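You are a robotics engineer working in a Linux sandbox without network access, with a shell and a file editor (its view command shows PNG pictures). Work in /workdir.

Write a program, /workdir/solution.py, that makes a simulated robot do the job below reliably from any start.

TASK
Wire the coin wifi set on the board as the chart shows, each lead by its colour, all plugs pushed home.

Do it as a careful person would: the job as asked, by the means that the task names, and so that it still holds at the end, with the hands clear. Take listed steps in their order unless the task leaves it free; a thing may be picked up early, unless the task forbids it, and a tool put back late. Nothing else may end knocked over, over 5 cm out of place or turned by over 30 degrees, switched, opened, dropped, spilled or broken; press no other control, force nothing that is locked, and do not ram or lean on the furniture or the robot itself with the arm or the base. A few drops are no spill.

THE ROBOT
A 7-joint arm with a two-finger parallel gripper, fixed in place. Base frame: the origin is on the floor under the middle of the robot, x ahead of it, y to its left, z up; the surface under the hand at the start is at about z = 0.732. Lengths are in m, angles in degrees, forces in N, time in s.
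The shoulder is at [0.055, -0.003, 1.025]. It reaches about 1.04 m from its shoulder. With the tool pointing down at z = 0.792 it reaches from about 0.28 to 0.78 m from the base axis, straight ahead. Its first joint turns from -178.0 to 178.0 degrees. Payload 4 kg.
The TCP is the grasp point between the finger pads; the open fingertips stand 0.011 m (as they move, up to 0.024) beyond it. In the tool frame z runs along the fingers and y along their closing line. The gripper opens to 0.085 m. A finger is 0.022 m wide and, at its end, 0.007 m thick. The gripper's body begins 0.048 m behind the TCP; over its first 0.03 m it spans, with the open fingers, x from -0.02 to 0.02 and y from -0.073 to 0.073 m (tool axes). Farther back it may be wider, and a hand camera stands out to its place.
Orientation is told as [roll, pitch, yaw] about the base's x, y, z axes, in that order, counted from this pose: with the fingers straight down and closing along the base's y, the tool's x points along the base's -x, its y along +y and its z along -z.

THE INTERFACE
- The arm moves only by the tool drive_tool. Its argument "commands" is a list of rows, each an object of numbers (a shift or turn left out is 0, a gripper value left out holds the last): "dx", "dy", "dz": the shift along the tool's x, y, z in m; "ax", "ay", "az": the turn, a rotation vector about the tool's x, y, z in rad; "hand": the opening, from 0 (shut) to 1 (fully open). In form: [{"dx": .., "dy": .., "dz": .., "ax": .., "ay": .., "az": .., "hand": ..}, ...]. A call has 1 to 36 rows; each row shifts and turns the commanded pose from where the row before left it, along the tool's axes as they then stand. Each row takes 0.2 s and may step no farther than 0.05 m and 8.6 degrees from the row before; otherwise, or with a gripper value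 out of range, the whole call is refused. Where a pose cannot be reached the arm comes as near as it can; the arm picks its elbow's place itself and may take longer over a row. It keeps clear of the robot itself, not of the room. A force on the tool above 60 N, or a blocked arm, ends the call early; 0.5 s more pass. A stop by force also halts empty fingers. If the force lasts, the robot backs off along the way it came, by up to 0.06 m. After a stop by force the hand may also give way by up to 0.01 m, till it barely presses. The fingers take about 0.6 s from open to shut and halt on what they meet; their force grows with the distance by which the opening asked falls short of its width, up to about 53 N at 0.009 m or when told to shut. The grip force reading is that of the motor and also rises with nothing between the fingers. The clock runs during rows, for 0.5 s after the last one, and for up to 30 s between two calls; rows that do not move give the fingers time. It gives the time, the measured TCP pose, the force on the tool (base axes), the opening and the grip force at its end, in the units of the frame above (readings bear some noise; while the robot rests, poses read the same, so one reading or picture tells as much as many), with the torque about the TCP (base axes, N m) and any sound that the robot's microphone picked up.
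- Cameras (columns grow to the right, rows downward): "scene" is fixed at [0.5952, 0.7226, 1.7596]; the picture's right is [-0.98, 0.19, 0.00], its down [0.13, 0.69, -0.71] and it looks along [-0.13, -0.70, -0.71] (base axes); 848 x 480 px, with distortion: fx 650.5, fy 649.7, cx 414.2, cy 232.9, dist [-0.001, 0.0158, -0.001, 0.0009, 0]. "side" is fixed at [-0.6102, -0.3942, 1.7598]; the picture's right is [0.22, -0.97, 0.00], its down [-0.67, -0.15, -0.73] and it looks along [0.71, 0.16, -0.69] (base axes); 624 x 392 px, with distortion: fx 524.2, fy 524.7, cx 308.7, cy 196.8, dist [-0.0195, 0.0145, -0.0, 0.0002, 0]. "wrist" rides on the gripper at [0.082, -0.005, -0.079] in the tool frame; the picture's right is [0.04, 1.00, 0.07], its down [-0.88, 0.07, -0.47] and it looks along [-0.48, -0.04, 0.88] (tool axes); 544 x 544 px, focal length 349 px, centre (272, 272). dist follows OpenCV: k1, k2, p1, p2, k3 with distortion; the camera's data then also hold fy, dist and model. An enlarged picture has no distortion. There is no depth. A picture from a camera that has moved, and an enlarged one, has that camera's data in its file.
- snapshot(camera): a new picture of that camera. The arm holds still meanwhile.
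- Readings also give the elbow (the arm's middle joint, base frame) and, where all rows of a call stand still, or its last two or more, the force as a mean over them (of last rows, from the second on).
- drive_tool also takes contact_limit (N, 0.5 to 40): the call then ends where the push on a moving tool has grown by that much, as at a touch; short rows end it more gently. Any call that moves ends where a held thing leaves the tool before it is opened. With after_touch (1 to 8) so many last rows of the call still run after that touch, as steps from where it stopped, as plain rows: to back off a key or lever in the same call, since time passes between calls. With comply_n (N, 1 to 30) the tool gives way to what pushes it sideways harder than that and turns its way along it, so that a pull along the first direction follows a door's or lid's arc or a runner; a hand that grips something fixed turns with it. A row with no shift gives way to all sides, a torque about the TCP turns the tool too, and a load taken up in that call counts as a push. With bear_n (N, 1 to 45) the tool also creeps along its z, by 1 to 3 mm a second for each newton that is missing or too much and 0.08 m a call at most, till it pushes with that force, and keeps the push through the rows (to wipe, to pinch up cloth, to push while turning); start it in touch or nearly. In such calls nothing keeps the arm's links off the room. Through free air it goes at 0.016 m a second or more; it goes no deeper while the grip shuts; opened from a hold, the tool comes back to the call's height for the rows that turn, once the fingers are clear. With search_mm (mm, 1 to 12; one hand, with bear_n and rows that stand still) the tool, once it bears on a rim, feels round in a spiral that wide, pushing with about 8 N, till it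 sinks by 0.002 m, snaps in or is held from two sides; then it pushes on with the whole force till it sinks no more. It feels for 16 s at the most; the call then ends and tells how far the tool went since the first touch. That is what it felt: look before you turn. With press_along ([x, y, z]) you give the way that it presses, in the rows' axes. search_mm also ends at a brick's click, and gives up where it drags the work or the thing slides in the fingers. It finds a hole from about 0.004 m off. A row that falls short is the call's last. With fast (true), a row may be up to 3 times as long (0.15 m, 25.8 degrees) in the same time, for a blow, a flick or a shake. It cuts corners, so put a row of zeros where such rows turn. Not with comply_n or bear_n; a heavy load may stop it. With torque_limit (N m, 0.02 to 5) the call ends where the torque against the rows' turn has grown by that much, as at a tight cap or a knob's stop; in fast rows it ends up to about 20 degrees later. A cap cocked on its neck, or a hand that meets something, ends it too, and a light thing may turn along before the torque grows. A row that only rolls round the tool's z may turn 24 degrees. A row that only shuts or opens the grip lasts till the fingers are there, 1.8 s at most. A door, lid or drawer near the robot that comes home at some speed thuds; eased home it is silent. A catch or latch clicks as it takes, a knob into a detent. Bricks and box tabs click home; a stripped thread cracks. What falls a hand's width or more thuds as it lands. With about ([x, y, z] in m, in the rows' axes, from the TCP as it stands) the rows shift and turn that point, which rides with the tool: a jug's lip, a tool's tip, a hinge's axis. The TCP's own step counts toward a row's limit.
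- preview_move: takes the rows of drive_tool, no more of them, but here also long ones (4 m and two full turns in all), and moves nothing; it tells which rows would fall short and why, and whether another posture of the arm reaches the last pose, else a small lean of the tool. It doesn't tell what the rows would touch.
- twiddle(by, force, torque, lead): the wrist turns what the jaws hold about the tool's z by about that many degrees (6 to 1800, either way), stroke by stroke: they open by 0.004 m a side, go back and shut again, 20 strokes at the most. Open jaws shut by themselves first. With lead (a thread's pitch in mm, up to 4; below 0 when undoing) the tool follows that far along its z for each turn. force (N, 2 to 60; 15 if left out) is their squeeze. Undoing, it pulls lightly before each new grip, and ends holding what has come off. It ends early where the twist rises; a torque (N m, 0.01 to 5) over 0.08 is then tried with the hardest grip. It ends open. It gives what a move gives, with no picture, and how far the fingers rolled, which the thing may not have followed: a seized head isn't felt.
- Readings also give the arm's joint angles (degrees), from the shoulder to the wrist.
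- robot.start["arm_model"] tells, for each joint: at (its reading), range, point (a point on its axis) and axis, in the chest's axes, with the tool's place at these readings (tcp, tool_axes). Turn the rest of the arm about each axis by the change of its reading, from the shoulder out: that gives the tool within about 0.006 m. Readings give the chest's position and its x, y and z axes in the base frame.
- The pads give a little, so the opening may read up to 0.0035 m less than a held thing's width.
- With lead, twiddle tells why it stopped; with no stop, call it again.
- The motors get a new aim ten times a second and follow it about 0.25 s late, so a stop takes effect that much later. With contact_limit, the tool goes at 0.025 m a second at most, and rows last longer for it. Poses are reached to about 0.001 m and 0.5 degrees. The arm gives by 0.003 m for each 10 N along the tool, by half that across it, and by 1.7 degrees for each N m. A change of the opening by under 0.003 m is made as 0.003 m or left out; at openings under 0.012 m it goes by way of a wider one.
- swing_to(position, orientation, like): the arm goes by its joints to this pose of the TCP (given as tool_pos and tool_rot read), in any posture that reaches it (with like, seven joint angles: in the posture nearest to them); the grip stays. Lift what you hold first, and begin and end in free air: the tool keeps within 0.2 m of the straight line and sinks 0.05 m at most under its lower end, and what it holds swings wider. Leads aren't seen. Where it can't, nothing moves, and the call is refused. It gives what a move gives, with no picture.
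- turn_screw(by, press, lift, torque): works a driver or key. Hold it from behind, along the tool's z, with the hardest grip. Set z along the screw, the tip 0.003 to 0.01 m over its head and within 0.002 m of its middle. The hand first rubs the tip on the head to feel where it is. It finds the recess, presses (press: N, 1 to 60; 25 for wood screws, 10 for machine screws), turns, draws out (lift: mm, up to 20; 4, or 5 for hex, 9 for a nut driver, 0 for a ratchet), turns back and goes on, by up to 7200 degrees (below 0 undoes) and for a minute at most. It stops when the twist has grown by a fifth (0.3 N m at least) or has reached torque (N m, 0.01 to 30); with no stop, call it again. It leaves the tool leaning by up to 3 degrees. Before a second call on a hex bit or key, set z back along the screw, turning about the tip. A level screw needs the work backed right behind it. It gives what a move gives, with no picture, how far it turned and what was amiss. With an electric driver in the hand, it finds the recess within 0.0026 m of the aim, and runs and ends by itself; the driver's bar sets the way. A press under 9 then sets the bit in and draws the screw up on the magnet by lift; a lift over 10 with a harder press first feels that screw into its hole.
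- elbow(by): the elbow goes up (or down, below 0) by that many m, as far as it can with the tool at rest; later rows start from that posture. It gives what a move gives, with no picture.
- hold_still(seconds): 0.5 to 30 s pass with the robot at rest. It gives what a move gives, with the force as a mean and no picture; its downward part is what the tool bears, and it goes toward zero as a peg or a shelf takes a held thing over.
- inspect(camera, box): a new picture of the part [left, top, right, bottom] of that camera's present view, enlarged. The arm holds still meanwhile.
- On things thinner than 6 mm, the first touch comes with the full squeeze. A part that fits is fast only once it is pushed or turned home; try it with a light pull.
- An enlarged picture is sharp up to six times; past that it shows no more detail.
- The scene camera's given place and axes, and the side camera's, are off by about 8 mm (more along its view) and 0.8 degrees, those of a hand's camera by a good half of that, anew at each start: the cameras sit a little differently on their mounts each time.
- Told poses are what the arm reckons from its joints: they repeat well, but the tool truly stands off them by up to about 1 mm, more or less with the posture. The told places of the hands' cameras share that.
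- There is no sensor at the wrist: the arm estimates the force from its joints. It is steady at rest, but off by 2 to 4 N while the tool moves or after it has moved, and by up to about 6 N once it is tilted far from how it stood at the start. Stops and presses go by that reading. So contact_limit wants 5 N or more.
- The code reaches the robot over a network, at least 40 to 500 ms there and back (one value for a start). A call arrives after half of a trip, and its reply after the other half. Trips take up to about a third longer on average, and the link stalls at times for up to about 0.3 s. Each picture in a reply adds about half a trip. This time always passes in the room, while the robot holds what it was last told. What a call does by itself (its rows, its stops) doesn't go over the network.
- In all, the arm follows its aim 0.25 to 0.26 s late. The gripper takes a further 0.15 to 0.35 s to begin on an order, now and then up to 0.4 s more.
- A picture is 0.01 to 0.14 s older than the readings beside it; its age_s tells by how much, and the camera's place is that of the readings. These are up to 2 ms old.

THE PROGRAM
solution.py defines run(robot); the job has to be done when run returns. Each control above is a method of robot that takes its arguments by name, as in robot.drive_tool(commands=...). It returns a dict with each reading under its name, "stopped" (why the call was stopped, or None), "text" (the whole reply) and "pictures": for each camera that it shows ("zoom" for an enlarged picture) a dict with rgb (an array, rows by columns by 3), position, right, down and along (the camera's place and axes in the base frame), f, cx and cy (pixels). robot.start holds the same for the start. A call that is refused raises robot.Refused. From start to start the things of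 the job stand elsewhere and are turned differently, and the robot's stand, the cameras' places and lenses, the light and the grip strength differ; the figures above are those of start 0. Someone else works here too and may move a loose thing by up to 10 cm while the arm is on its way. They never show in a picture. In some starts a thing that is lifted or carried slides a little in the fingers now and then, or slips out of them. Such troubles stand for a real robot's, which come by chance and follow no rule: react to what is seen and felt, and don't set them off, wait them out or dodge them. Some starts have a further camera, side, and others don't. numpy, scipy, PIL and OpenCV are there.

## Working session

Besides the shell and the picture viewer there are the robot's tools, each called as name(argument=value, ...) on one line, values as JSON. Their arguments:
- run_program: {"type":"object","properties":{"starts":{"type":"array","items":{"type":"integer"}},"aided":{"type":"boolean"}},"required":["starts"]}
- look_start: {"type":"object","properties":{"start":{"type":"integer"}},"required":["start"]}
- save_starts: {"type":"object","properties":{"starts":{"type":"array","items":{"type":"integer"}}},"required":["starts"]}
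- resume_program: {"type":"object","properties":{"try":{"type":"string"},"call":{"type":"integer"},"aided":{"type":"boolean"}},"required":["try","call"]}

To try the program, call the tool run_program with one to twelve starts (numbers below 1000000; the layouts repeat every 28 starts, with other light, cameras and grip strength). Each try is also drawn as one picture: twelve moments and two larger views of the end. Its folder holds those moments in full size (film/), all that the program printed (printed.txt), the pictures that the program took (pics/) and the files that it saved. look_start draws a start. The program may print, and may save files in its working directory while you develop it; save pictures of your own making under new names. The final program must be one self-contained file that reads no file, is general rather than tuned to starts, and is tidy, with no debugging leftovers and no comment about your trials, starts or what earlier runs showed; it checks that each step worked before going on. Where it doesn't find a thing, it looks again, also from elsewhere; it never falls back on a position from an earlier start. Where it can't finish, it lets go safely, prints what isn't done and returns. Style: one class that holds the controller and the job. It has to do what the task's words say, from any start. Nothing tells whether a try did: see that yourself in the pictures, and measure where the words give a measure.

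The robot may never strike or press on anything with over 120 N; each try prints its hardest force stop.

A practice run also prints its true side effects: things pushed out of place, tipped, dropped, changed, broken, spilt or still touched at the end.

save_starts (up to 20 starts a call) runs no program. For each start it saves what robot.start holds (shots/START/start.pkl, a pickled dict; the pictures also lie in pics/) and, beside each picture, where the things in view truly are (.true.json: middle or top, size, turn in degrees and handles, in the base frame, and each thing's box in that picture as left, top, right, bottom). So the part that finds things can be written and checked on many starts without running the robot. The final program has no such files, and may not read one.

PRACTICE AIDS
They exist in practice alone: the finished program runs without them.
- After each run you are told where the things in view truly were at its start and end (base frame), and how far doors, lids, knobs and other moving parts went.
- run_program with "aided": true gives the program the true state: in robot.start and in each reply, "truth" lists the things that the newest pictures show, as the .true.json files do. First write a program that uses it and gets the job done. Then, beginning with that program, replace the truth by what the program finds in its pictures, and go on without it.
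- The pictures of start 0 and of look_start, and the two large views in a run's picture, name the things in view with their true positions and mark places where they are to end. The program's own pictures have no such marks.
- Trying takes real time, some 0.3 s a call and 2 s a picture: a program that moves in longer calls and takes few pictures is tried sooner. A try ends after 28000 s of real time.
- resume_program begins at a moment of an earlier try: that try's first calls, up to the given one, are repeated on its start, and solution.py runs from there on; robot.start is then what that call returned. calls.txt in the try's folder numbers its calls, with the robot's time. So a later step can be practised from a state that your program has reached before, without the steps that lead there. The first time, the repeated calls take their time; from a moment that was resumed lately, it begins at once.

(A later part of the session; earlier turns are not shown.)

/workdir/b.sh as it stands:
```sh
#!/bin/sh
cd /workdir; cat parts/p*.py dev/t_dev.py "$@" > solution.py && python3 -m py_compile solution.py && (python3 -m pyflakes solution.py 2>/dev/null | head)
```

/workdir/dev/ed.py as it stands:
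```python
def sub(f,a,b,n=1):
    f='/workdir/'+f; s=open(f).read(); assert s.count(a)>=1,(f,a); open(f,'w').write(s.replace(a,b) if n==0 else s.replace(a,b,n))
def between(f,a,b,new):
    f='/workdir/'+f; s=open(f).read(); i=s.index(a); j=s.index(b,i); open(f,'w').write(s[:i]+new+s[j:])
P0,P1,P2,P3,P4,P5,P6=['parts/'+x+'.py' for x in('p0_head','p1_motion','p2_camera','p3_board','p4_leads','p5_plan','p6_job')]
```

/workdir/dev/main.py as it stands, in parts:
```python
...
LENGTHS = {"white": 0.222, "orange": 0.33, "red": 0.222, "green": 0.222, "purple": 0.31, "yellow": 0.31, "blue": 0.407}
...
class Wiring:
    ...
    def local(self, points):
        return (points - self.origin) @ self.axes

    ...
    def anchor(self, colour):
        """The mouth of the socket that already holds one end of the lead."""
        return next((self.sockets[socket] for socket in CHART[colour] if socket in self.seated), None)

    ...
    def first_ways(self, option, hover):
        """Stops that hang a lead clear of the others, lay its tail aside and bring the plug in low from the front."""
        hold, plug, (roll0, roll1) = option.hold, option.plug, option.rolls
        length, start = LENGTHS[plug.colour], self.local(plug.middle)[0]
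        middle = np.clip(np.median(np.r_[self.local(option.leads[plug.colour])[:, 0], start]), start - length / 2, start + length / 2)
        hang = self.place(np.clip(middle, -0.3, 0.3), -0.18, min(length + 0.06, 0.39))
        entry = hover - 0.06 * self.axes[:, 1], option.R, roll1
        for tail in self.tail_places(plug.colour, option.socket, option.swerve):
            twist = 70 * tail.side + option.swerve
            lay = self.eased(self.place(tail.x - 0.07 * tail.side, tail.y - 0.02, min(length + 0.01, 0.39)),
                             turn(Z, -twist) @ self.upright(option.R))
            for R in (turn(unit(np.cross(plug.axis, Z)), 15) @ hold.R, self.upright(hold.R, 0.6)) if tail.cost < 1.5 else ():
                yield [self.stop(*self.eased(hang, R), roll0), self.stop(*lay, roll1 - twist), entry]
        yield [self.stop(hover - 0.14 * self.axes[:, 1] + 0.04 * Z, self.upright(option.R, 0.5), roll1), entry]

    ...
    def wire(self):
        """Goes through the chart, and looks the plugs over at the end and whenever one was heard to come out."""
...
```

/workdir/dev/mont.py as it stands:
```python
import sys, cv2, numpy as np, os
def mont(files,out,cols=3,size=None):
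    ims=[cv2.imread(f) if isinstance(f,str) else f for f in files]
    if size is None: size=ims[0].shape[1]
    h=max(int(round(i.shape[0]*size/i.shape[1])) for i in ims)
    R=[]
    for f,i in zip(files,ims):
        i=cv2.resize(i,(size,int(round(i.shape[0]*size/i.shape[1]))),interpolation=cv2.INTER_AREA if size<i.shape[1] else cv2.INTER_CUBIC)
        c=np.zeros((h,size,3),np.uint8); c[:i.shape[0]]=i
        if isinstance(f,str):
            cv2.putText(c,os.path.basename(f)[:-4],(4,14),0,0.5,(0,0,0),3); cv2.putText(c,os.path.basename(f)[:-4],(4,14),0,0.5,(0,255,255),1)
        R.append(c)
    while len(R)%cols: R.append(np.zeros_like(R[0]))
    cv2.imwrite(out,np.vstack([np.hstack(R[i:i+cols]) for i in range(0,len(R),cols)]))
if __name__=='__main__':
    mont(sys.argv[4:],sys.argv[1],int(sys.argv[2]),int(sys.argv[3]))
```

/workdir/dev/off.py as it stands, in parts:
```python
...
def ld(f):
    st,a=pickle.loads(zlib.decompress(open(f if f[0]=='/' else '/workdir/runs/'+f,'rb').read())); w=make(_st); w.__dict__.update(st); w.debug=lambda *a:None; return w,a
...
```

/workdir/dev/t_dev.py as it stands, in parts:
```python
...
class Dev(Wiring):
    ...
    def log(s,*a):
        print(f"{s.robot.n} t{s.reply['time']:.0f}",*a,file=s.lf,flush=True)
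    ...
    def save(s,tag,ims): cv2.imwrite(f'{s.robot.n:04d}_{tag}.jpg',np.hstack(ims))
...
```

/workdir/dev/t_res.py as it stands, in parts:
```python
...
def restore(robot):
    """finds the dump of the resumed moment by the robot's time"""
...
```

View /workdir/runs/036_start169/film.png

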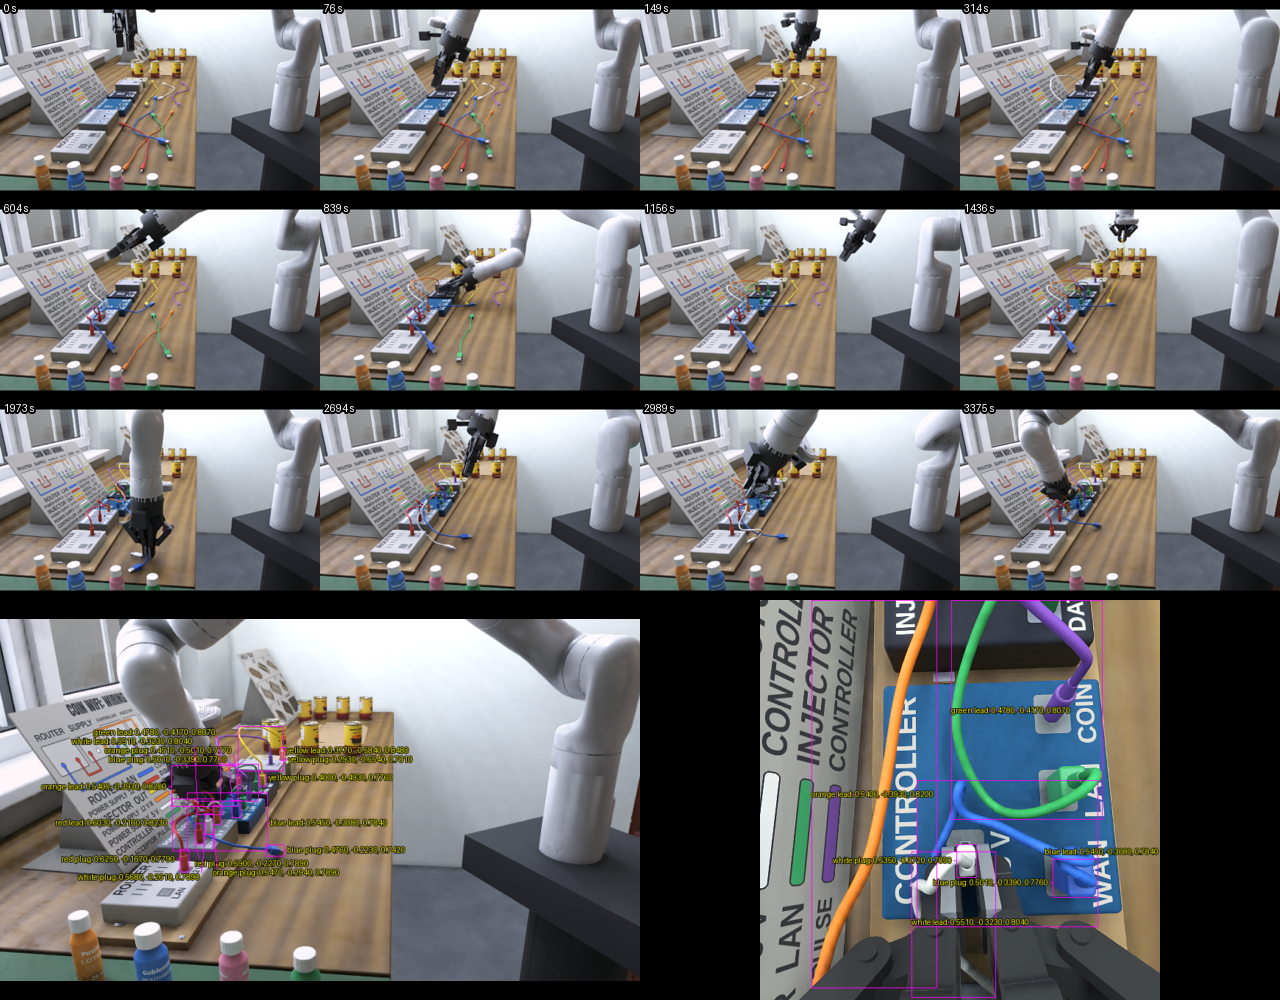

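```bash
cd /workdir && ./lg 036_start169 250 330 170 | head -50; echo ...; ./lg 036_start169 880 1130 170 | head -90; ls runs/036_start169 | head -150 | tr '\n' ' '
```

```text
251 survey 3 red barrel [-337.8 -179.5 5.7] yaw 178 pitch 2 score 1.00 | red barrel [-125.6 -69.7 18 ] yaw 61 pitch 3 score 0.99 | red barrel [-246.1 -167.9 2.6] yaw 175 
260 measure red barrel [-337.7 -179.7 5.2] yaw 178 pitch -0 roll -4 fit 0.92 
261 plan router 12V 60 cost 0.22 slant 51 clutter 0.0 open 20 room -0.1 rolls [-121 -43.2] swerve -25 n 37 cam B yz -0.07
271 pre 0.94 [-0.1 -0.1 -0 ] twist 0
278 grip w 9.9 gap 10.6 dp [0.1 0.4 0.7] [-0.6 0.8 0.8]
284 hand 0.65 w 10.4 [0 0 -0.] [0 -0.2 0 ] [29 53 32 111 88 22 -154.] [-2.9 -0.2 0.7]
293 heard drive_tool snap
297 press 0.0:2 1.4:5 2.2:7 2.9:11 4.1:15 5.1:17 7.7:17 8.8:18 top [-0.2 -0.1 -0.7 2.4] end [0.2 0.6 -0.4 0.9] -0
300 SEATED red
312 survey 3 red barrel [-124.4 -107.7 6.3] yaw 2 pitch -2 score 1.00 | red barrel [-157.8 -113.2 7.6] yaw -168 pitch -0 score 0.57 | red barrel [-211.4 -70.4 25.4] yaw 1
321 measure red barrel [-124.5 -107.7 6.3] yaw 2 pitch -2 roll 4 fit 0.87 
322 plan supply 12VA 37 cost 1.31 slant 57 clutter 1.0 open 20 room 1.2 rolls [84.4 -10.4] swerve 0 n 33 cam B yz 0.07
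329 pre 0.76 [-0.7 -0.1 -0 ] twist 0
...
880 plan aerial LAN 26 cost 0.91 slant 57 clutter 0.1 open 23 room 7.7 rolls [-146.2 -141.7] swerve 0 n 24 cam A yz -0.01
890 pre 0.88 [0.2 -0.3 -0 ] twist 0
897 grip w 14.0 gap 14.4 dp [-0.9 -0.1 0.8] [-0.1 1.5 1.9]
901 hand 0.45 w 14.0 [0.2 0.1 -0.2] [-0 -0 -0.] [-64 64 45 97 -117 77 -46.] [-1.7 1.7 -1.2]
915 wiggle 17
920 heard drive_tool snap
920 wiggle 25
927 press 0.6:1 2.0:4 3.0:5 4.8:7 5.5:11 6.7:12 6.7:16 6.8:19 9.2:17 9.3:21 9.3:25 9.5:28 14.1:25 14.1:27 top [-0.8 0.2 -1.8 1.7] end [-0.7 0.9 -2.3 1.2] 2
930 SEATED yellow
952 survey 5 blue rj45 [84.5 -127.4 9 ] yaw -38 pitch -3 score 0.95 | blue rj45 [-268.5 -78.7 18.3] yaw -119 pitch -34 score 0.92 | blue rj45 [-264.7 -71.2 44.3] yaw 105 
961 measure blue rj45 [84.8 -127.4 7.9] yaw -38 pitch -10 roll 1 fit 0.88 
962 plan controller WAN 26 cost 1.21 slant 48 clutter 0.0 open 23 room 4.6 rolls [-109.9 -175.5] swerve 0 n 54 cam A yz -0.01
972 pre 0.90 [0.4 -0.4 -0 ] twist 0
977 grip w 14.0 gap 14.4 dp [-0.3 0.2 -0.5] [0.5 0.2 -0.6]
984 hand 0.58 w 14.3 [0.7 -0.1 -0.1] [0 0.3 -0 ] [-2 57 57 135 -142 62 -53.] [-2.5 0.6 -1.8]
994 wiggle 17
997 heard drive_tool snap
1002 press 1.8:0 1.9:4 3.9:6 5.1:8 6.8:12 7.2:16 7.3:21 9.4:20 9.5:24 12.2:24 13.0:28 top [0.1 0.1 -0.3 -0.2] end [0.1 1.1 -0.2 1.6] 2
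1005 SEATED blue
1017 survey 3 blue rj45 [-185.5 -0.8 67.9] yaw 177 pitch -47 score 0.78
1026 measure blue rj45 [-184.5 -2.4 70.6] yaw -179 pitch -47 roll -38 fit 0.72 
1026 plan router LAN 0 NONE best 9.0
1036 pinch cost 1.0 w 2.9 [-166.8 -2.1 89.7] span 0.026 goal [-219.2 -210 7.8] -135 4.7
1038 TUG [-167.2 -3 141.9] [-1 -1.5 -5.9]  1: the force on the tool changed by as much as was asked; the commanded pos
1039 TUG [-172.9 -39 138.8] [0.5 5 -4.6]  4: the force on the tool changed by as much as was asked; the commanded pos
1042 SETBACK blue its plug did not lie so that it could be taken
1063 survey 5 blue rj45 [-187.8 -5.6 76.6] yaw 151 pitch -47 score 0.58
1072 measure blue rj45 [-184.8 -5.5 72.4] yaw 145 pitch -60 roll 27 fit 0.59 
1072 plan router LAN 0 NONE best 9.0
1092 pinch cost 2.9 w 2.3 [-152.7 -9.9 112.8] span 0.052 goal [-339.9 -170.5 7.8] 170 4.9
1094 heard drive_tool pop
1094 TUG [-211.4 -84.8 144.7] [2.4 1.6 0.3]  7: the force on the tool changed by as much as was asked; the commanded pos
1095 heard drive_tool pop
1098 SETBACK blue its plug did not lie so that it could be taken
0067_state.pkz 0096_survey.jpg 0096_survey.pkz 0106_measure.jpg 0106_measure.pkz 0107_plan.pkz 0117_pre.jpg 0131_hand.jpg 0131_hand.pkz 0148_state.pkz 0160_survey.jpg 0160_survey.pkz 0169_measure.jpg 0169_measure.pkz 0170_plan.pkz 0179_pre.jpg 0190_hand.jpg 0190_hand.pkz 0239_state.pkz 0251_survey.jpg 0251_survey.pkz 0260_measure.jpg 0260_measure.pkz 0261_plan.pkz 0271_pre.jpg 0284_hand.jpg 0284_hand.pkz 0300_state.pkz 0312_survey.jpg 0312_survey.pkz 0321_measure.jpg 0321_measure.pkz 0322_plan.pkz 0329_pre.jpg 0338_hand.jpg 0338_hand.pkz 0361_state.pkz 0381_survey.jpg 0381_survey.pkz 0390_measure.jpg 0390_measure.pkz 0391_plan.pkz 0401_pre.jpg 0414_hand.jpg 0414_hand.pkz 0435_state.pkz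 0447_survey.jpg 0447_survey.pkz 0456_measure.jpg 0456_measure.pkz 0457_plan.pkz 0466_pre.jpg 0479_hand.jpg 0479_hand.pkz 0500_state.pkz 0512_survey.jpg 0512_survey.pkz 0521_measure.jpg 0521_measure.pkz 0522_plan.pkz 0529_pre.jpg 0540_hand.jpg 0540_hand.pkz 0561_state.pkz 0573_survey.jpg 0573_survey.pkz 0582_measure.jpg 0582_measure.pkz 0583_plan.pkz 0591_pre.jpg 0603_hand.jpg 0603_hand.pkz 0652_state.pkz 0672_survey.jpg 0672_survey.pkz 0681_measure.jpg 0681_measure.pkz 0682_plan.pkz 0691_pre.jpg 0701_hand.jpg 0701_hand.pkz 0725_state.pkz 0737_survey.jpg 0737_survey.pkz 0746_measure.jpg 0746_measure.pkz 0747_plan.pkz 0754_pre.jpg 0765_hand.jpg 0765_hand.pkz 0784_state.pkz 0804_survey.jpg 0804_survey.pkz 0813_measure.jpg 0813_measure.pkz 0814_plan.pkz 0822_pre.jpg 0837_hand.jpg 0837_hand.pkz 0858_state.pkz 0870_survey.jpg 0870_survey.pkz 0879_measure.jpg 0879_measure.pkz 0880_plan.pkz 0890_pre.jpg 0901_hand.jpg 0901_hand.pkz 0930_state.pkz 0952_survey.jpg 0952_survey.pkz 0961_measure.jpg 0961_measure.pkz 0962_plan.pkz 0972_pre.jpg 0984_hand.jpg 0984_hand.pkz 1005_state.pkz 1017_survey.jpg 1017_survey.pkz 1026_measure.jpg 1026_measure.pkz 1026_plan.pkz 1042_state.pkz 1063_survey.jpg 1063_survey.pkz 1072_measure.jpg 1072_measure.pkz 1072_plan.pkz 1098_state.pkz 1135_check.pkz 1181_survey.jpg 1181_survey.pkz 1190_measure.jpg 1190_measure.pkz 1190_plan.pkz 1199_measure.jpg 1199_measure.pkz 1199_plan.pkz 1225_state.pkz 1238_survey.jpg 1238_survey.pkz 1247_measure.jpg 1247_measure.pkz 1247_plan.pkz 1256_measure.jpg 1256_measure.pkz 1257_plan.pkz 1267_pre.jpg 1280_hand.jpg 
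```

```bash
cd /workdir/runs/036_start169 && python3 -c "
from PIL import Image
for f in ['0952_survey.jpg','1017_survey.jpg','1026_measure.jpg']: print(Image.open(f).size)"; ls pics | wc -l; ls pics | sed -n '1,5p'; sed -n 978,1010p calls.txt | cut -c1-150
```

```text
(1740, 660)
(870, 660)
(1632, 544)
786
000_scene.json
000_scene.png
000_side.json
000_side.png
000_wrist.json
978 1692.2 s drive_tool
979 1702.2 s drive_tool
980 1712.1 s drive_tool
981 1722.0 s drive_tool
982 1732.3 s drive_tool
983 1737.0 s drive_tool
984 1737.4 s inspect
985 1738.9 s drive_tool
986 1740.0 s drive_tool
987 1741.0 s drive_tool
988 1742.1 s drive_tool
989 1743.2 s drive_tool
990 1744.2 s drive_tool
991 1745.3 s drive_tool
992 1746.4 s drive_tool
993 1747.5 s drive_tool
994 1750.3 s drive_tool
995 1751.4 s drive_tool
996 1752.5 s drive_tool
997 1753.5 s drive_tool
998 1754.6 s drive_tool
999 1755.7 s drive_tool
1000 1756.8 s drive_tool
1001 1757.8 s drive_tool
1002 1758.9 s drive_tool
1003 1760.8 s drive_tool
1004 1764.0 s drive_tool
1005 1771.5 s drive_tool
1006 1778.2 s swing_to
1007 1779.7 s drive_tool
1008 1780.0 s inspect
1009 1780.6 s inspect
1010 1781.1 s preview_move
```

View /workdir/runs/036_start169/1017_survey.jpg

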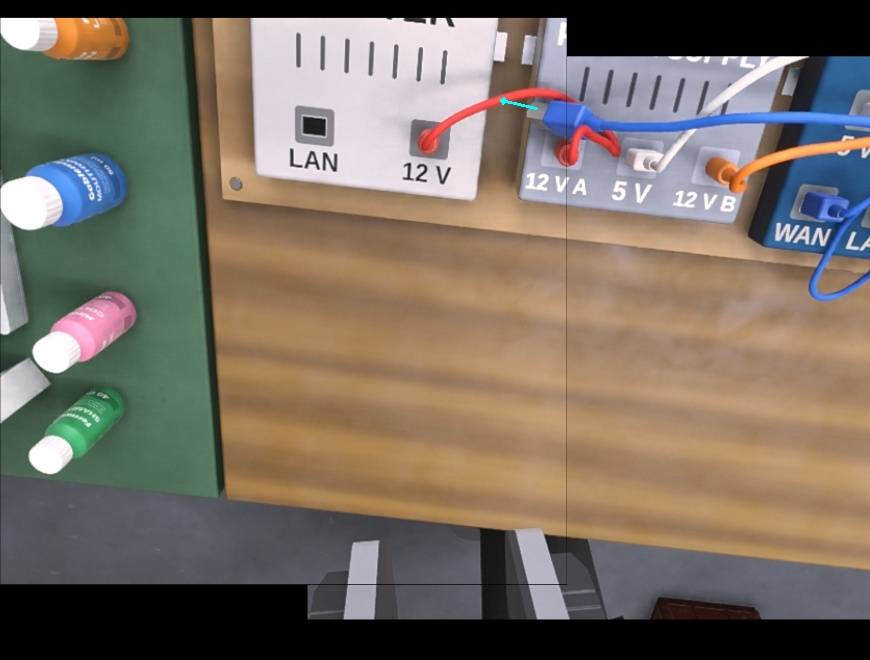

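View /workdir/runs/036_start169/0952_survey.jpg

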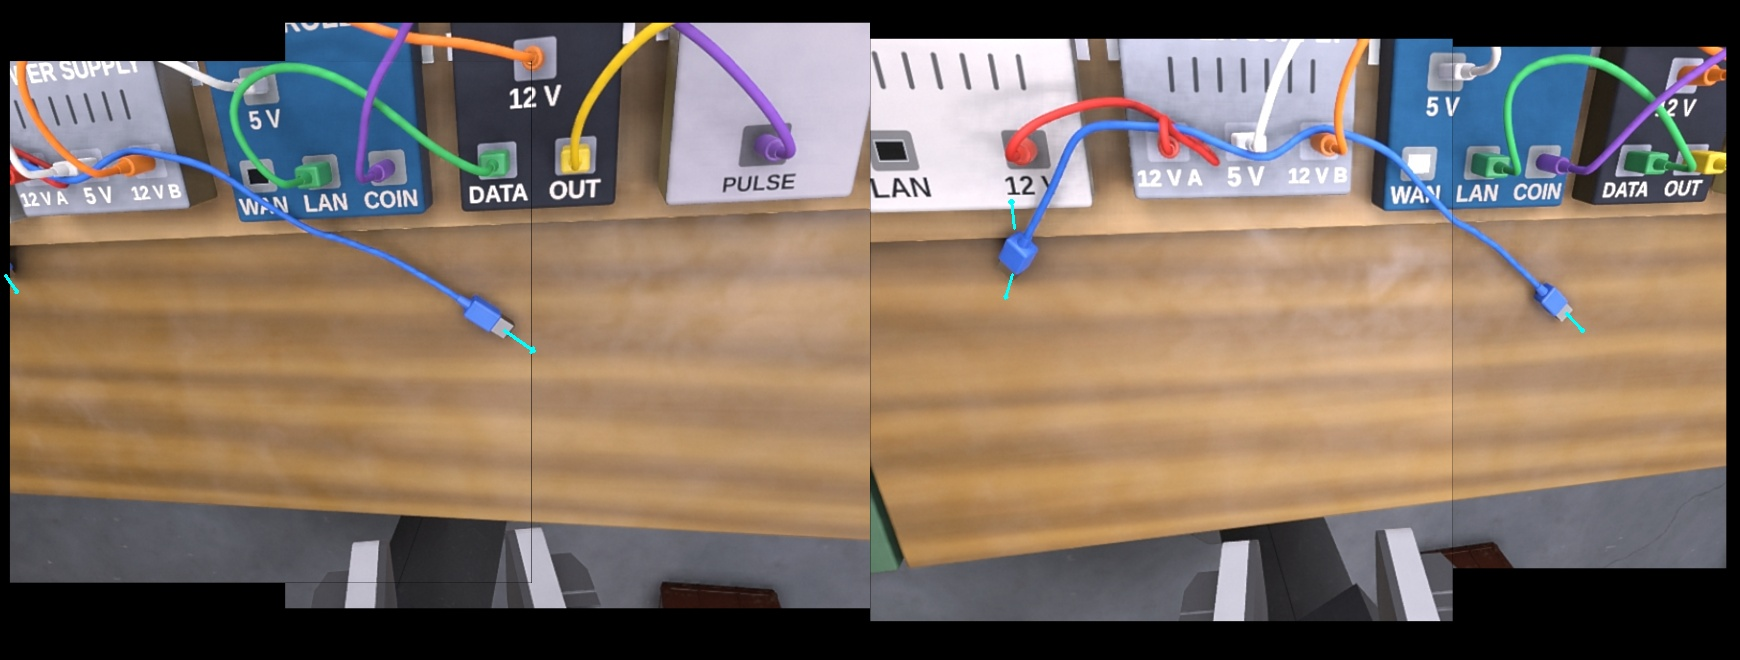

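```bash
cd /workdir/runs/036_start169 && python3 -c "
from PIL import Image
ims=[Image.open(f) for f in ['0251_survey.jpg','0312_survey.jpg','0381_survey.jpg']]
print([i.size for i in ims])
W=Image.new('RGB',(1740,1320))
W.paste(ims[0].crop((0,0,870,660)),(0,0));W.paste(ims[1].crop((0,0,870,660)),(870,0));W.paste(ims[2],(0,660))
W.resize((1160,880)).save('/tmp/a.jpg')"
```

```text
[(870, 660), (870, 660), (1740, 660)]
```

View /tmp/a.jpg

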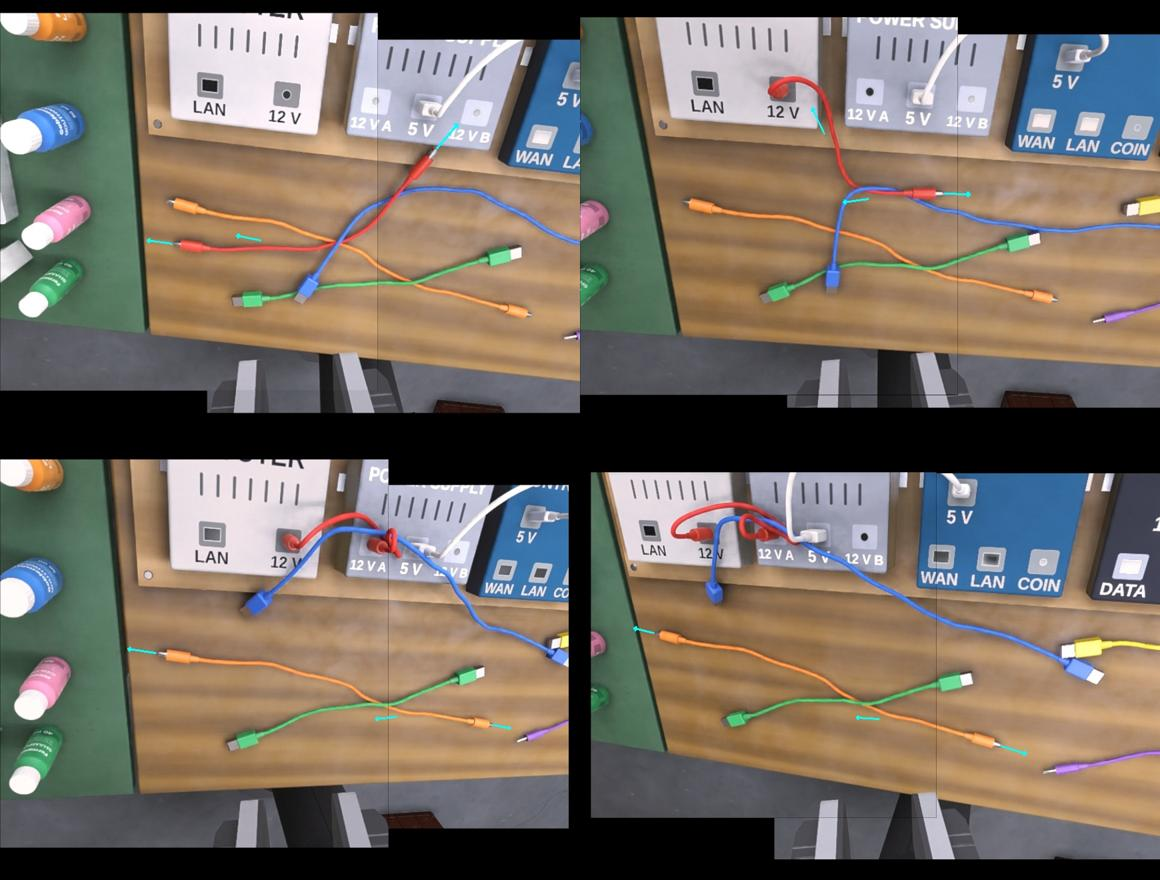

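```bash
cd /workdir; sed -n 1,200p dev/t_dev.py | grep -n -i -B1 -A14 "def run" | cut -c1-200; cat dev/off.py
```

```text
103-        super().find_board(); s.log('board',True,s.origin*1000,heading(s.axes[:,0]),s.scale); s.dump('state')
104:def run(robot):
105-    d=Dev(robot)
106-    try:
107-        with contextlib.redirect_stdout(open('out.txt','w')): d.work()
108-    except BaseException:
109-        d.log(traceback.format_exc()); print(traceback.format_exc()[-300:])
110-    import resource; d.log('END',len(d.seated),f'wall {time.time()-d.t0:.0f} cpu {time.process_time():.0f} MB',resource.getrusage(0).ru_maxrss//1024); print('seated',len(d.seated))
import sys,os,glob,pickle,time,types
sys.path.insert(0,'/workdir/dev')
import numpy as np,cv2
from mont import mont
np.set_printoptions(suppress=True,linewidth=200,precision=3)
src=''.join(open(f).read() for f in sorted(glob.glob('/workdir/parts/p*.py')))
open('/workdir/dev/main.py','w').write(src)
from main import *
def make(start):
    r=types.SimpleNamespace(start=start); return Wiring(r)
PAL=dict(white=(255,255,255),orange=(0,140,255),red=(0,0,255),green=(0,255,0),purple=(255,0,200),yellow=(0,255,255),blue=(255,80,0))
def loadd(i):
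    D=pickle.load(open(f'/workdir/dev/d{i}.pkl','rb')); w=make(D['start']); w.__dict__.update(D['state']); return w,D
def maskim(v):
    im=(cv2.resize(flat(v),v.layers['red'].shape).mean(-1,keepdims=True).repeat(3,-1)*0.35).astype(np.uint8)
    for c,m in v.layers.items(): im[m>150]=PAL[c]
    return im
def drawplug(w,v,p,im=None):
    im=v.rgb[:,:,::-1].copy() if im is None else im
    for x in w.project(v,w.silhouette(v,p)[0]): cv2.circle(im,tuple((x*4).astype(int)),5,(0,0,0),-1,cv2.LINE_AA,2)
    h=cv2.convexHull(w.project(v,p.middle+w.scale*w.shapes[p.kind][3]@p.axes.T).astype(np.int32)); cv2.polylines(im,[h],True,(0,0,255),1)
    return im
def flat(v):
    if not hasattr(v,'tiles'): return v.rgb[:,:,::-1].copy()
    n=len(v.layers['red']); im=np.zeros((n,n,3),np.uint8)
    for t in v.tiles:
        w=cv2.warpAffine(t.rgb[:,:,::-1],np.c_[np.eye(2)*v.f/t.f,v.centre-t.centre*v.f/t.f],(n,n)); im=np.where(im.any(-1,keepdims=True),im,w)
    return im
import zlib
_st=pickle.load(open('/workdir/shots/0/start.pkl','rb'))
def ld(f):
    st,a=pickle.loads(zlib.decompress(open(f if f[0]=='/' else '/workdir/runs/'+f,'rb').read())); w=make(_st); w.__dict__.update(st); w.debug=lambda *a:None; return w,a
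def files(run,tag): return sorted(glob.glob(f'/workdir/runs/{run}/*_{tag}.pkz'))
def cloud(w,p,L,r=0.05,n=300):
    ims=[]
    a=unit(p.axis*[1,1,0]); A=np.stack([a,np.cross(Z,a),Z],1)
    for k in (1,2):
        im=np.full((n if k==1 else n//2,n,3),60,np.uint8); c0=np.array([n/2,len(im)/2+(k-1)*40])
        for c,P in L.items():
            q=(P-p.middle)@A; q=q[(abs(q)<r).all(1)]
            for x in (c0+q[:,[0,k]]*[1,-1]*n/2/r).astype(int): cv2.circle(im,tuple(x.tolist()),1,PAL[c],-1)
        for part in w.shapes[p.kind]:
            q=(w.scale*part@p.axes.T)@A; cv2.polylines(im,[cv2.convexHull((c0+q[:,[0,k]]*[1,-1]*n/2/r).astype(np.int32))],True,(0,0,0),1)
        ims.append(im)
    return np.vstack(ims)
import json
def pic(w,run,n):
    f=glob.glob(f'/workdir/runs/{run}/pics/{n:03d}_*.png')[0]; j=json.load(open(f[:-3]+'json')); j={k:np.array(v) if isinstance(v,list) else v for k,v in j.items()}
    j['rgb']=cv2.imread(f)[:,:,::-1].copy(); return w.correct(w.view(j))
def ortho(w,V,x=(-0.42,0.5),y=(-0.32,0.08),px=0.0012,z=0.003):
    xs=np.arange(*x,px); ys=np.arange(y[1],y[0],-px)
    P=w.origin+xs[None,:,None]*w.axes[:,0]+ys[:,None,None]*w.axes[:,1]+z*Z
    out=np.zeros(P.shape,np.uint8); best=np.full(P.shape[:2],9.)
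    for v in V:
        for t in getattr(v,'tiles',[v]):
            c,ins=w.sample(t.rgb,w.project(t,P)); h=w.sample(w.outline(t,w.hand_boxes(t.width)[:9],t.p,t.R).astype(np.uint8),w.project(t,P))[0]
            d=np.linalg.norm((P-t.eye)[...,:2],axis=-1); m=ins&(h==0)&(d<best); out[m]=c[m][:,::-1]; best[m]=d[m]
    return out
_lab={}
def labels(w,run):
    if run not in _lab:
        ns=sorted(int(os.path.basename(f).split('_')[0]) for f in glob.glob(f'/workdir/runs/{run}/pics/0[0-6]?_zoom.png'))[:18]
        V=[pic(w,run,n) for n in ns]; names=list(DEVICES)
        close={names[2*k+j]:V[6*k+j:6*k+6:2] for k in range(3) for j in range(2)}
        _lab[run]=np.vstack([w.lettering(n,close[n]) for n in names[1:4]])
    w.labels=_lab[run]
def repaint(w,V): return [w.join([w.paint(t) for t in v.tiles]) if hasattr(v,'tiles') else w.paint(v) for v in V]
def callpic(w,run,call):
    C=[int(l.split()[0]) for l in open(f'/workdir/runs/{run}/calls.txt') if l.split()[-1] in('inspect','snapshot')]
    N=sorted(int(os.path.basename(f).split('_')[0]) for f in glob.glob(f'/workdir/runs/{run}/pics/*.png')); N=[n for n in N if n>0]
    f=glob.glob(f'/workdir/runs/{run}/pics/{N[C.index(call)]:03d}_*.json')[0]; j=json.load(open(f))
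    A=np.stack([j['right'],j['down'],j['along']],1); keep=w.p,w.R; w.R=A@w.eye_axes.T; w.p=j['position']-w.R@w.eye_offset
    v=pic(w,run,N[C.index(call)]); w.p,w.R=keep; return v
```

```bash
cd /workdir/dev && sed -n 95,103p t_dev.py | cut -c1-220; cat > o_drape.py <<'EOF'
from off import *
n=0
for f in sorted(sum([glob.glob(f'/workdir/runs/{r}_*/*_plan.pkz') for r in ('020','021','022','023','026','028','036')],[])):
    w,(p,so,L,o)=ld(f)
    if w.anchor(p.colour) is not None or not o: continue
    n+=1
    own=L[p.colour]; q=w.local(own)
    d=q[q[:,1]>-0.04]
    if len(d)>5: print(f[14:],p.colour,len(own),len(d),(np.median(d,0)*1000).round(),(w.local(p.middle)*1000).round())
print(n)
EOF
python3 o_drape.py | tail -50
```

```text
        v=s.view(s.robot.start['pictures']['scene']) if 'scene' in s.robot.start['pictures'] else s.sc
        s.sc=v
        q=s.project(v,np.array([s.place(x,y,z) for x in(-.37,.4) for y in(-.25,.06) for z in (0,.12)])); h,w=v.rgb.shape[:2]
        box=[int(x) for x in np.r_[np.maximum(q.min(0),0),np.minimum(q.max(0),[w,h])]]
        s.save(tag,[s.robot.inspect(camera='scene',box=box)['pictures']['zoom']['rgb'][:,:,::-1]])
    def check_sockets(s):
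        s.st=''; b=set(s.seated); super().check_sockets(); s.log('CHECK lost',b-s.seated,s.st)
    def find_board(s):
        super().find_board(); s.log('board',True,s.origin*1000,heading(s.axes[:,0]),s.scale); s.dump('state')
022_start115/0088_plan.pkz white 934 69 [171.  20.  20.] [ 135. -211.    4.]
022_start115/0350_plan.pkz orange 620 64 [-393.    5.   53.] [-339. -240.    6.]
022_start116/0088_plan.pkz white 593 33 [-371.   10.   15.] [  90. -210.    4.]
022_start118/0089_plan.pkz white 1598 22 [-82.  18.  53.] [ 207. -164.    5.]
022_start119/0088_plan.pkz white 1109 166 [-398.  -13.   60.] [  87. -189.    4.]
022_start119/0324_plan.pkz orange 1215 309 [-401.  -10.   39.] [  16. -207.    5.]
022_start120/0098_plan.pkz white 578 64 [426.  -4.  24.] [  89. -125.    5.]
022_start120/0134_plan.pkz white 510 15 [438.  -5.  57.] [  88. -124.    7.]
022_start120/0963_plan.pkz yellow 698 311 [444.  -9.  45.] [  36. -173.    6.]
022_start127/0240_plan.pkz white 1348 31 [445. -28.  19.] [-270. -224.   10.]
022_start131/0089_plan.pkz white 1182 38 [-78.  21.  18.] [ 164. -177.    5.]
026_start137/0105_plan.pkz white 677 26 [170.  22.  16.] [ 126. -234.    4.]
026_start142/0107_plan.pkz white 1855 127 [-207.   -3.   33.] [ 197. -222.    5.]
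026_start142/0402_plan.pkz orange 688 394 [-402.  -13.   42.] [-290. -222.    5.]
026_start144/0106_plan.pkz white 494 18 [-90. -30.  57.] [  91. -211.    4.]
026_start144/0154_plan.pkz white 677 10 [169.  25.  15.] [ 351. -221.    6.]
026_start145/0105_plan.pkz white 846 26 [-98. -30.  57.] [ 169. -168.    5.]
026_start147/0105_plan.pkz white 800 101 [-83.  -8.  46.] [  87. -189.    4.]
026_start147/0367_plan.pkz orange 982 348 [-401.  -10.   43.] [  16. -207.    5.]
026_start148/0107_plan.pkz white 642 52 [453. -27.  52.] [  93. -131.    5.]
026_start148/0773_plan.pkz yellow 580 193 [444.  -7.  58.] [ 357. -170.    6.]
026_start149/0105_plan.pkz white 1411 68 [93. 18. 19.] [ 182. -212.    4.]
026_start150/0104_plan.pkz white 803 73 [-87.  19.  27.] [ 100. -207.    5.]
028_start151/0107_plan.pkz white 848 34 [-200.  -29.   49.] [ 177. -211.    4.]
028_start151/0431_plan.pkz orange 703 86 [-407.  -10.   60.] [-300. -218.    6.]
028_start160/0106_plan.pkz white 763 77 [ 85. -31.  48.] [ 268. -194.    4.]
028_start160/0381_plan.pkz orange 606 142 [-174.  -21.   72.] [-236.  -59.   31.]
028_start161/0106_plan.pkz white 884 86 [440. -28.  42.] [ 226. -208.    4.]
028_start162/0105_plan.pkz white 762 53 [181.  19.  17.] [ 144. -197.    4.]
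028_start163/0105_plan.pkz white 486 66 [88. 20. 18.] [ 168. -193.    4.]
028_start164/0105_plan.pkz white 583 73 [-84.  21.  20.] [ 185. -235.    4.]
028_start164/0410_plan.pkz orange 375 49 [-407.   -2.   17.] [-306. -122.    5.]
028_start165/0105_plan.pkz white 904 41 [-204.   20.   29.] [ 125. -234.    4.]
028_start165/0362_plan.pkz orange 680 10 [-180.   60.   23.] [-345. -209.    5.]
036_start151/0107_plan.pkz white 807 60 [182. -27.  40.] [ 177. -211.    4.]
036_start151/0354_plan.pkz orange 734 137 [-409.  -10.   46.] [   3. -242.    6.]
036_start151/0818_plan.pkz yellow 800 232 [478.  -0.  49.] [  99. -136.    6.]
036_start166/0105_plan.pkz white 1269 32 [-304.  -37.   61.] [ 142. -180.    4.]
036_start166/0335_plan.pkz orange 930 8 [-407.  -39.   46.] [  -0. -229.    5.]
036_start167/0105_plan.pkz white 867 72 [-109.  -36.   52.] [ 169. -249.    4.]
036_start168/0106_plan.pkz white 1306 14 [-145.   -6.   59.] [ 371. -282.    4.]
036_start169/0107_plan.pkz white 801 51 [-200.   21.   28.] [ 182. -150.    4.]
036_start169/0962_plan.pkz blue 1153 316 [-141.  -19.   58.] [  85. -127.    8.]
036_start169/1257_plan.pkz white 709 87 [-91. -22.  52.] [  32. -144.    6.]
036_start170/0106_plan.pkz white 618 37 [-208.   16.   27.] [ 194. -219.    5.]
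036_start170/0442_plan.pkz orange 429 28 [-401.  -13.    9.] [  77. -220.    5.]
036_start171/0105_plan.pkz white 845 55 [168.  14.  33.] [ 136. -221.    4.]
036_start171/0350_plan.pkz orange 831 82 [-399.    5.   12.] [  29. -236.    6.]
036_start172/0106_plan.pkz white 572 50 [-88.  11.  52.] [  91. -210.    5.]
364
```

```bash
cd /workdir/dev && ls t_*.py && grep -l "_state.pkz" t_*.py | while read f; do echo "== $f"; cat $f | head -20; done | cut -c1-220 | head -60
```

```text
t_cal.py
t_collect.py
t_dev.py
t_kin.py
t_res.py
```

```bash
cd /workdir/dev && cut -c1-200 t_res.py | head -20; ls *.sh mk* 2>/dev/null
```

```text
import glob, os
def restore(robot):
    """finds the dump of the resumed moment by the robot's time"""
    for run,n in MOMENTS:
        ts=[l.split()[1] for l in open(f'/workdir/runs/{run}/log.txt') if l.split()[:1]==[str(n)]]
        if ts and abs(float(ts[0][1:])-robot.start['time'])<3: break
    else: raise SystemExit('no moment')
    def last(tag):
        f=[f for f in sorted(glob.glob(f'/workdir/runs/{run}/*_{tag}.pkz')) if int(os.path.basename(f)[:4])<=n][-1]
        return pickle.loads(zlib.decompress(open(f,'rb').read()))
    d=Dev.__new__(Dev); d.__dict__.update(last('*')[0]); d.t0=time.time(); d.lf=open('log.txt','w'); d.robot=Counter(robot); d.robot.log=d.log
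    d.reply=robot.start; d.read(d.robot.hold_still(seconds=0.5)); d.log('resumed',run,n)
    return d,last
```

```bash
cd /workdir/dev && cat > e12.py <<'EOF'
from ed import *
sub(P5,"""        length, start = LENGTHS[plug.colour], self.local(plug.middle)[0]
        middle = np.clip(np.median(np.r_[self.local(option.leads[plug.colour])[:, 0], start]), start - length / 2, start + length / 2)
""","""        length, start, own = LENGTHS[plug.colour], self.local(plug.middle)[0], option.leads[plug.colour]
        middle = np.clip(np.median(np.r_[self.local(own)[:, 0], start]), start - length / 2, start + length / 2)
        catches = [self.local(mouth)[0] for mouth in map(self.sockets.get, self.seated)
                   if np.sum(np.linalg.norm(own - mouth, axis=1) < 0.03) > 20]
        if catches:
            middle = np.mean(catches) + np.copysign(0.8 * length, start - np.mean(catches))
""")
EOF
python3 e12.py && cat > /tmp/t_r.py <<'EOF'
MOMENTS=[('036_start169',930)]
def run(robot):
    d,last=restore(robot)
    try:
        with contextlib.redirect_stdout(open('out.txt','w')): d.wire()
    except BaseException:
        d.log(traceback.format_exc()); print(traceback.format_exc()[-300:])
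    d.log('END',len(d.seated),f'wall {time.time()-d.t0:.0f}'); print('seated',len(d.seated))
EOF
cd .. && ./b.sh dev/t_res.py /tmp/t_r.py
```

```text
(no output)
```

resume_program(try="036_start169", call=930)

```text
start 169: the program ran to its end; ended at 1931 s after 174 calls; force stops 0; side effects: none; picture: runs/037_start169/film.png
truly, at the start (base frame, m): blue lead middle [0.419, -0.285, 0.732]; blue plug middle [0.445, -0.097, 0.738], turned 33.0 degrees; blue plug middle [0.302, -0.468, 0.734], turned 153.0 degrees; red lead middle [0.495, -0.127, 0.734]; red plug middle [0.54, -0.008, 0.733], turned -35.0 degrees; red plug middle [0.516, -0.245, 0.745], turned -151.0 degrees; yellow lead middle [0.272, -0.558, 0.731]; yellow plug middle [0.366, -0.41, 0.734], turned -19.0 degrees; yellow plug middle [0.203, -0.718, 0.734], turned 164.0 degrees; orange lead middle [0.449, -0.159, 0.731]; orange plug middle [0.579, -0.027, 0.733], turned -43.0 degrees; orange plug middle [0.316, -0.287, 0.733], turned 137.0 degrees; white lead middle [0.188, -0.546, 0.731]; white plug middle [0.28, -0.459, 0.732], turned -58.0 degrees; white plug middle [0.165, -0.659, 0.732], turned -164.0 degrees; green lead middle [0.417, -0.159, 0.733]
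truly, at the end (base frame, m): blue lead middle [0.603, -0.226, 0.813]; blue plug middle [0.501, -0.339, 0.776], turned 57.0 degrees; blue plug middle [0.659, -0.116, 0.778], turned 58.0 degrees; red lead middle [0.607, -0.219, 0.819]; red plug middle [0.625, -0.167, 0.779], turned 40.0 degrees; red plug middle [0.59, -0.227, 0.789], turned 54.0 degrees; yellow lead middle [0.377, -0.584, 0.848]; yellow plug middle [0.293, -0.654, 0.781], turned 58.0 degrees; yellow plug middle [0.4, -0.493, 0.776], turned 58.0 degrees; orange lead middle [0.533, -0.396, 0.841]; orange plug middle [0.451, -0.501, 0.777], turned 115.0 degrees; orange plug middle [0.546, -0.294, 0.789], turned 84.0 degrees; white lead middle [0.573, -0.327, 0.839]; white plug middle [0.568, -0.261, 0.789], turned 58.0 degrees; white plug middle [0.533, -0.375, 0.779], turned 57.0 degrees; green lead middle [0.481, -0.415, 0.82]
seated 14
```

```bash
cd /workdir && ./sm 037; mkdir -p old/v12 && cp parts/*.py old/v12/; sed -n 800,816p runs/027_start155/calls.txt | tr '\n' ';'; cat > solution.py <<'EOF'
import cv2
def run(robot):
    s=robot.start
    print(s.get('stopped'), s['tool_pos'], s['wrist_force'], s['gripper_width'], s['joint angles'], s.get('heard'))
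    for c in ('wrist','scene'):
        robot.snapshot(camera=c)
    raise SystemExit
EOF
```

```text
169: BL refused@73 BL check 174 t1930 END 14 wall 356
800 1154.9 s drive_tool;801 1155.0 s inspect;802 1156.7 s drive_tool;803 1157.7 s drive_tool;804 1159.1 s drive_tool;805 1159.9 s drive_tool;806 1161.5 s drive_tool;807 1161.7 s preview_move;808 1163.1 s drive_tool;809 1169.6 s drive_tool;810 1177.0 s drive_tool;811 1177.1 s inspect;812 1178.2 s drive_tool;813 1179.0 s drive_tool;814 1179.8 s drive_tool;815 1180.7 s drive_tool;816 1181.5 s drive_tool;
```

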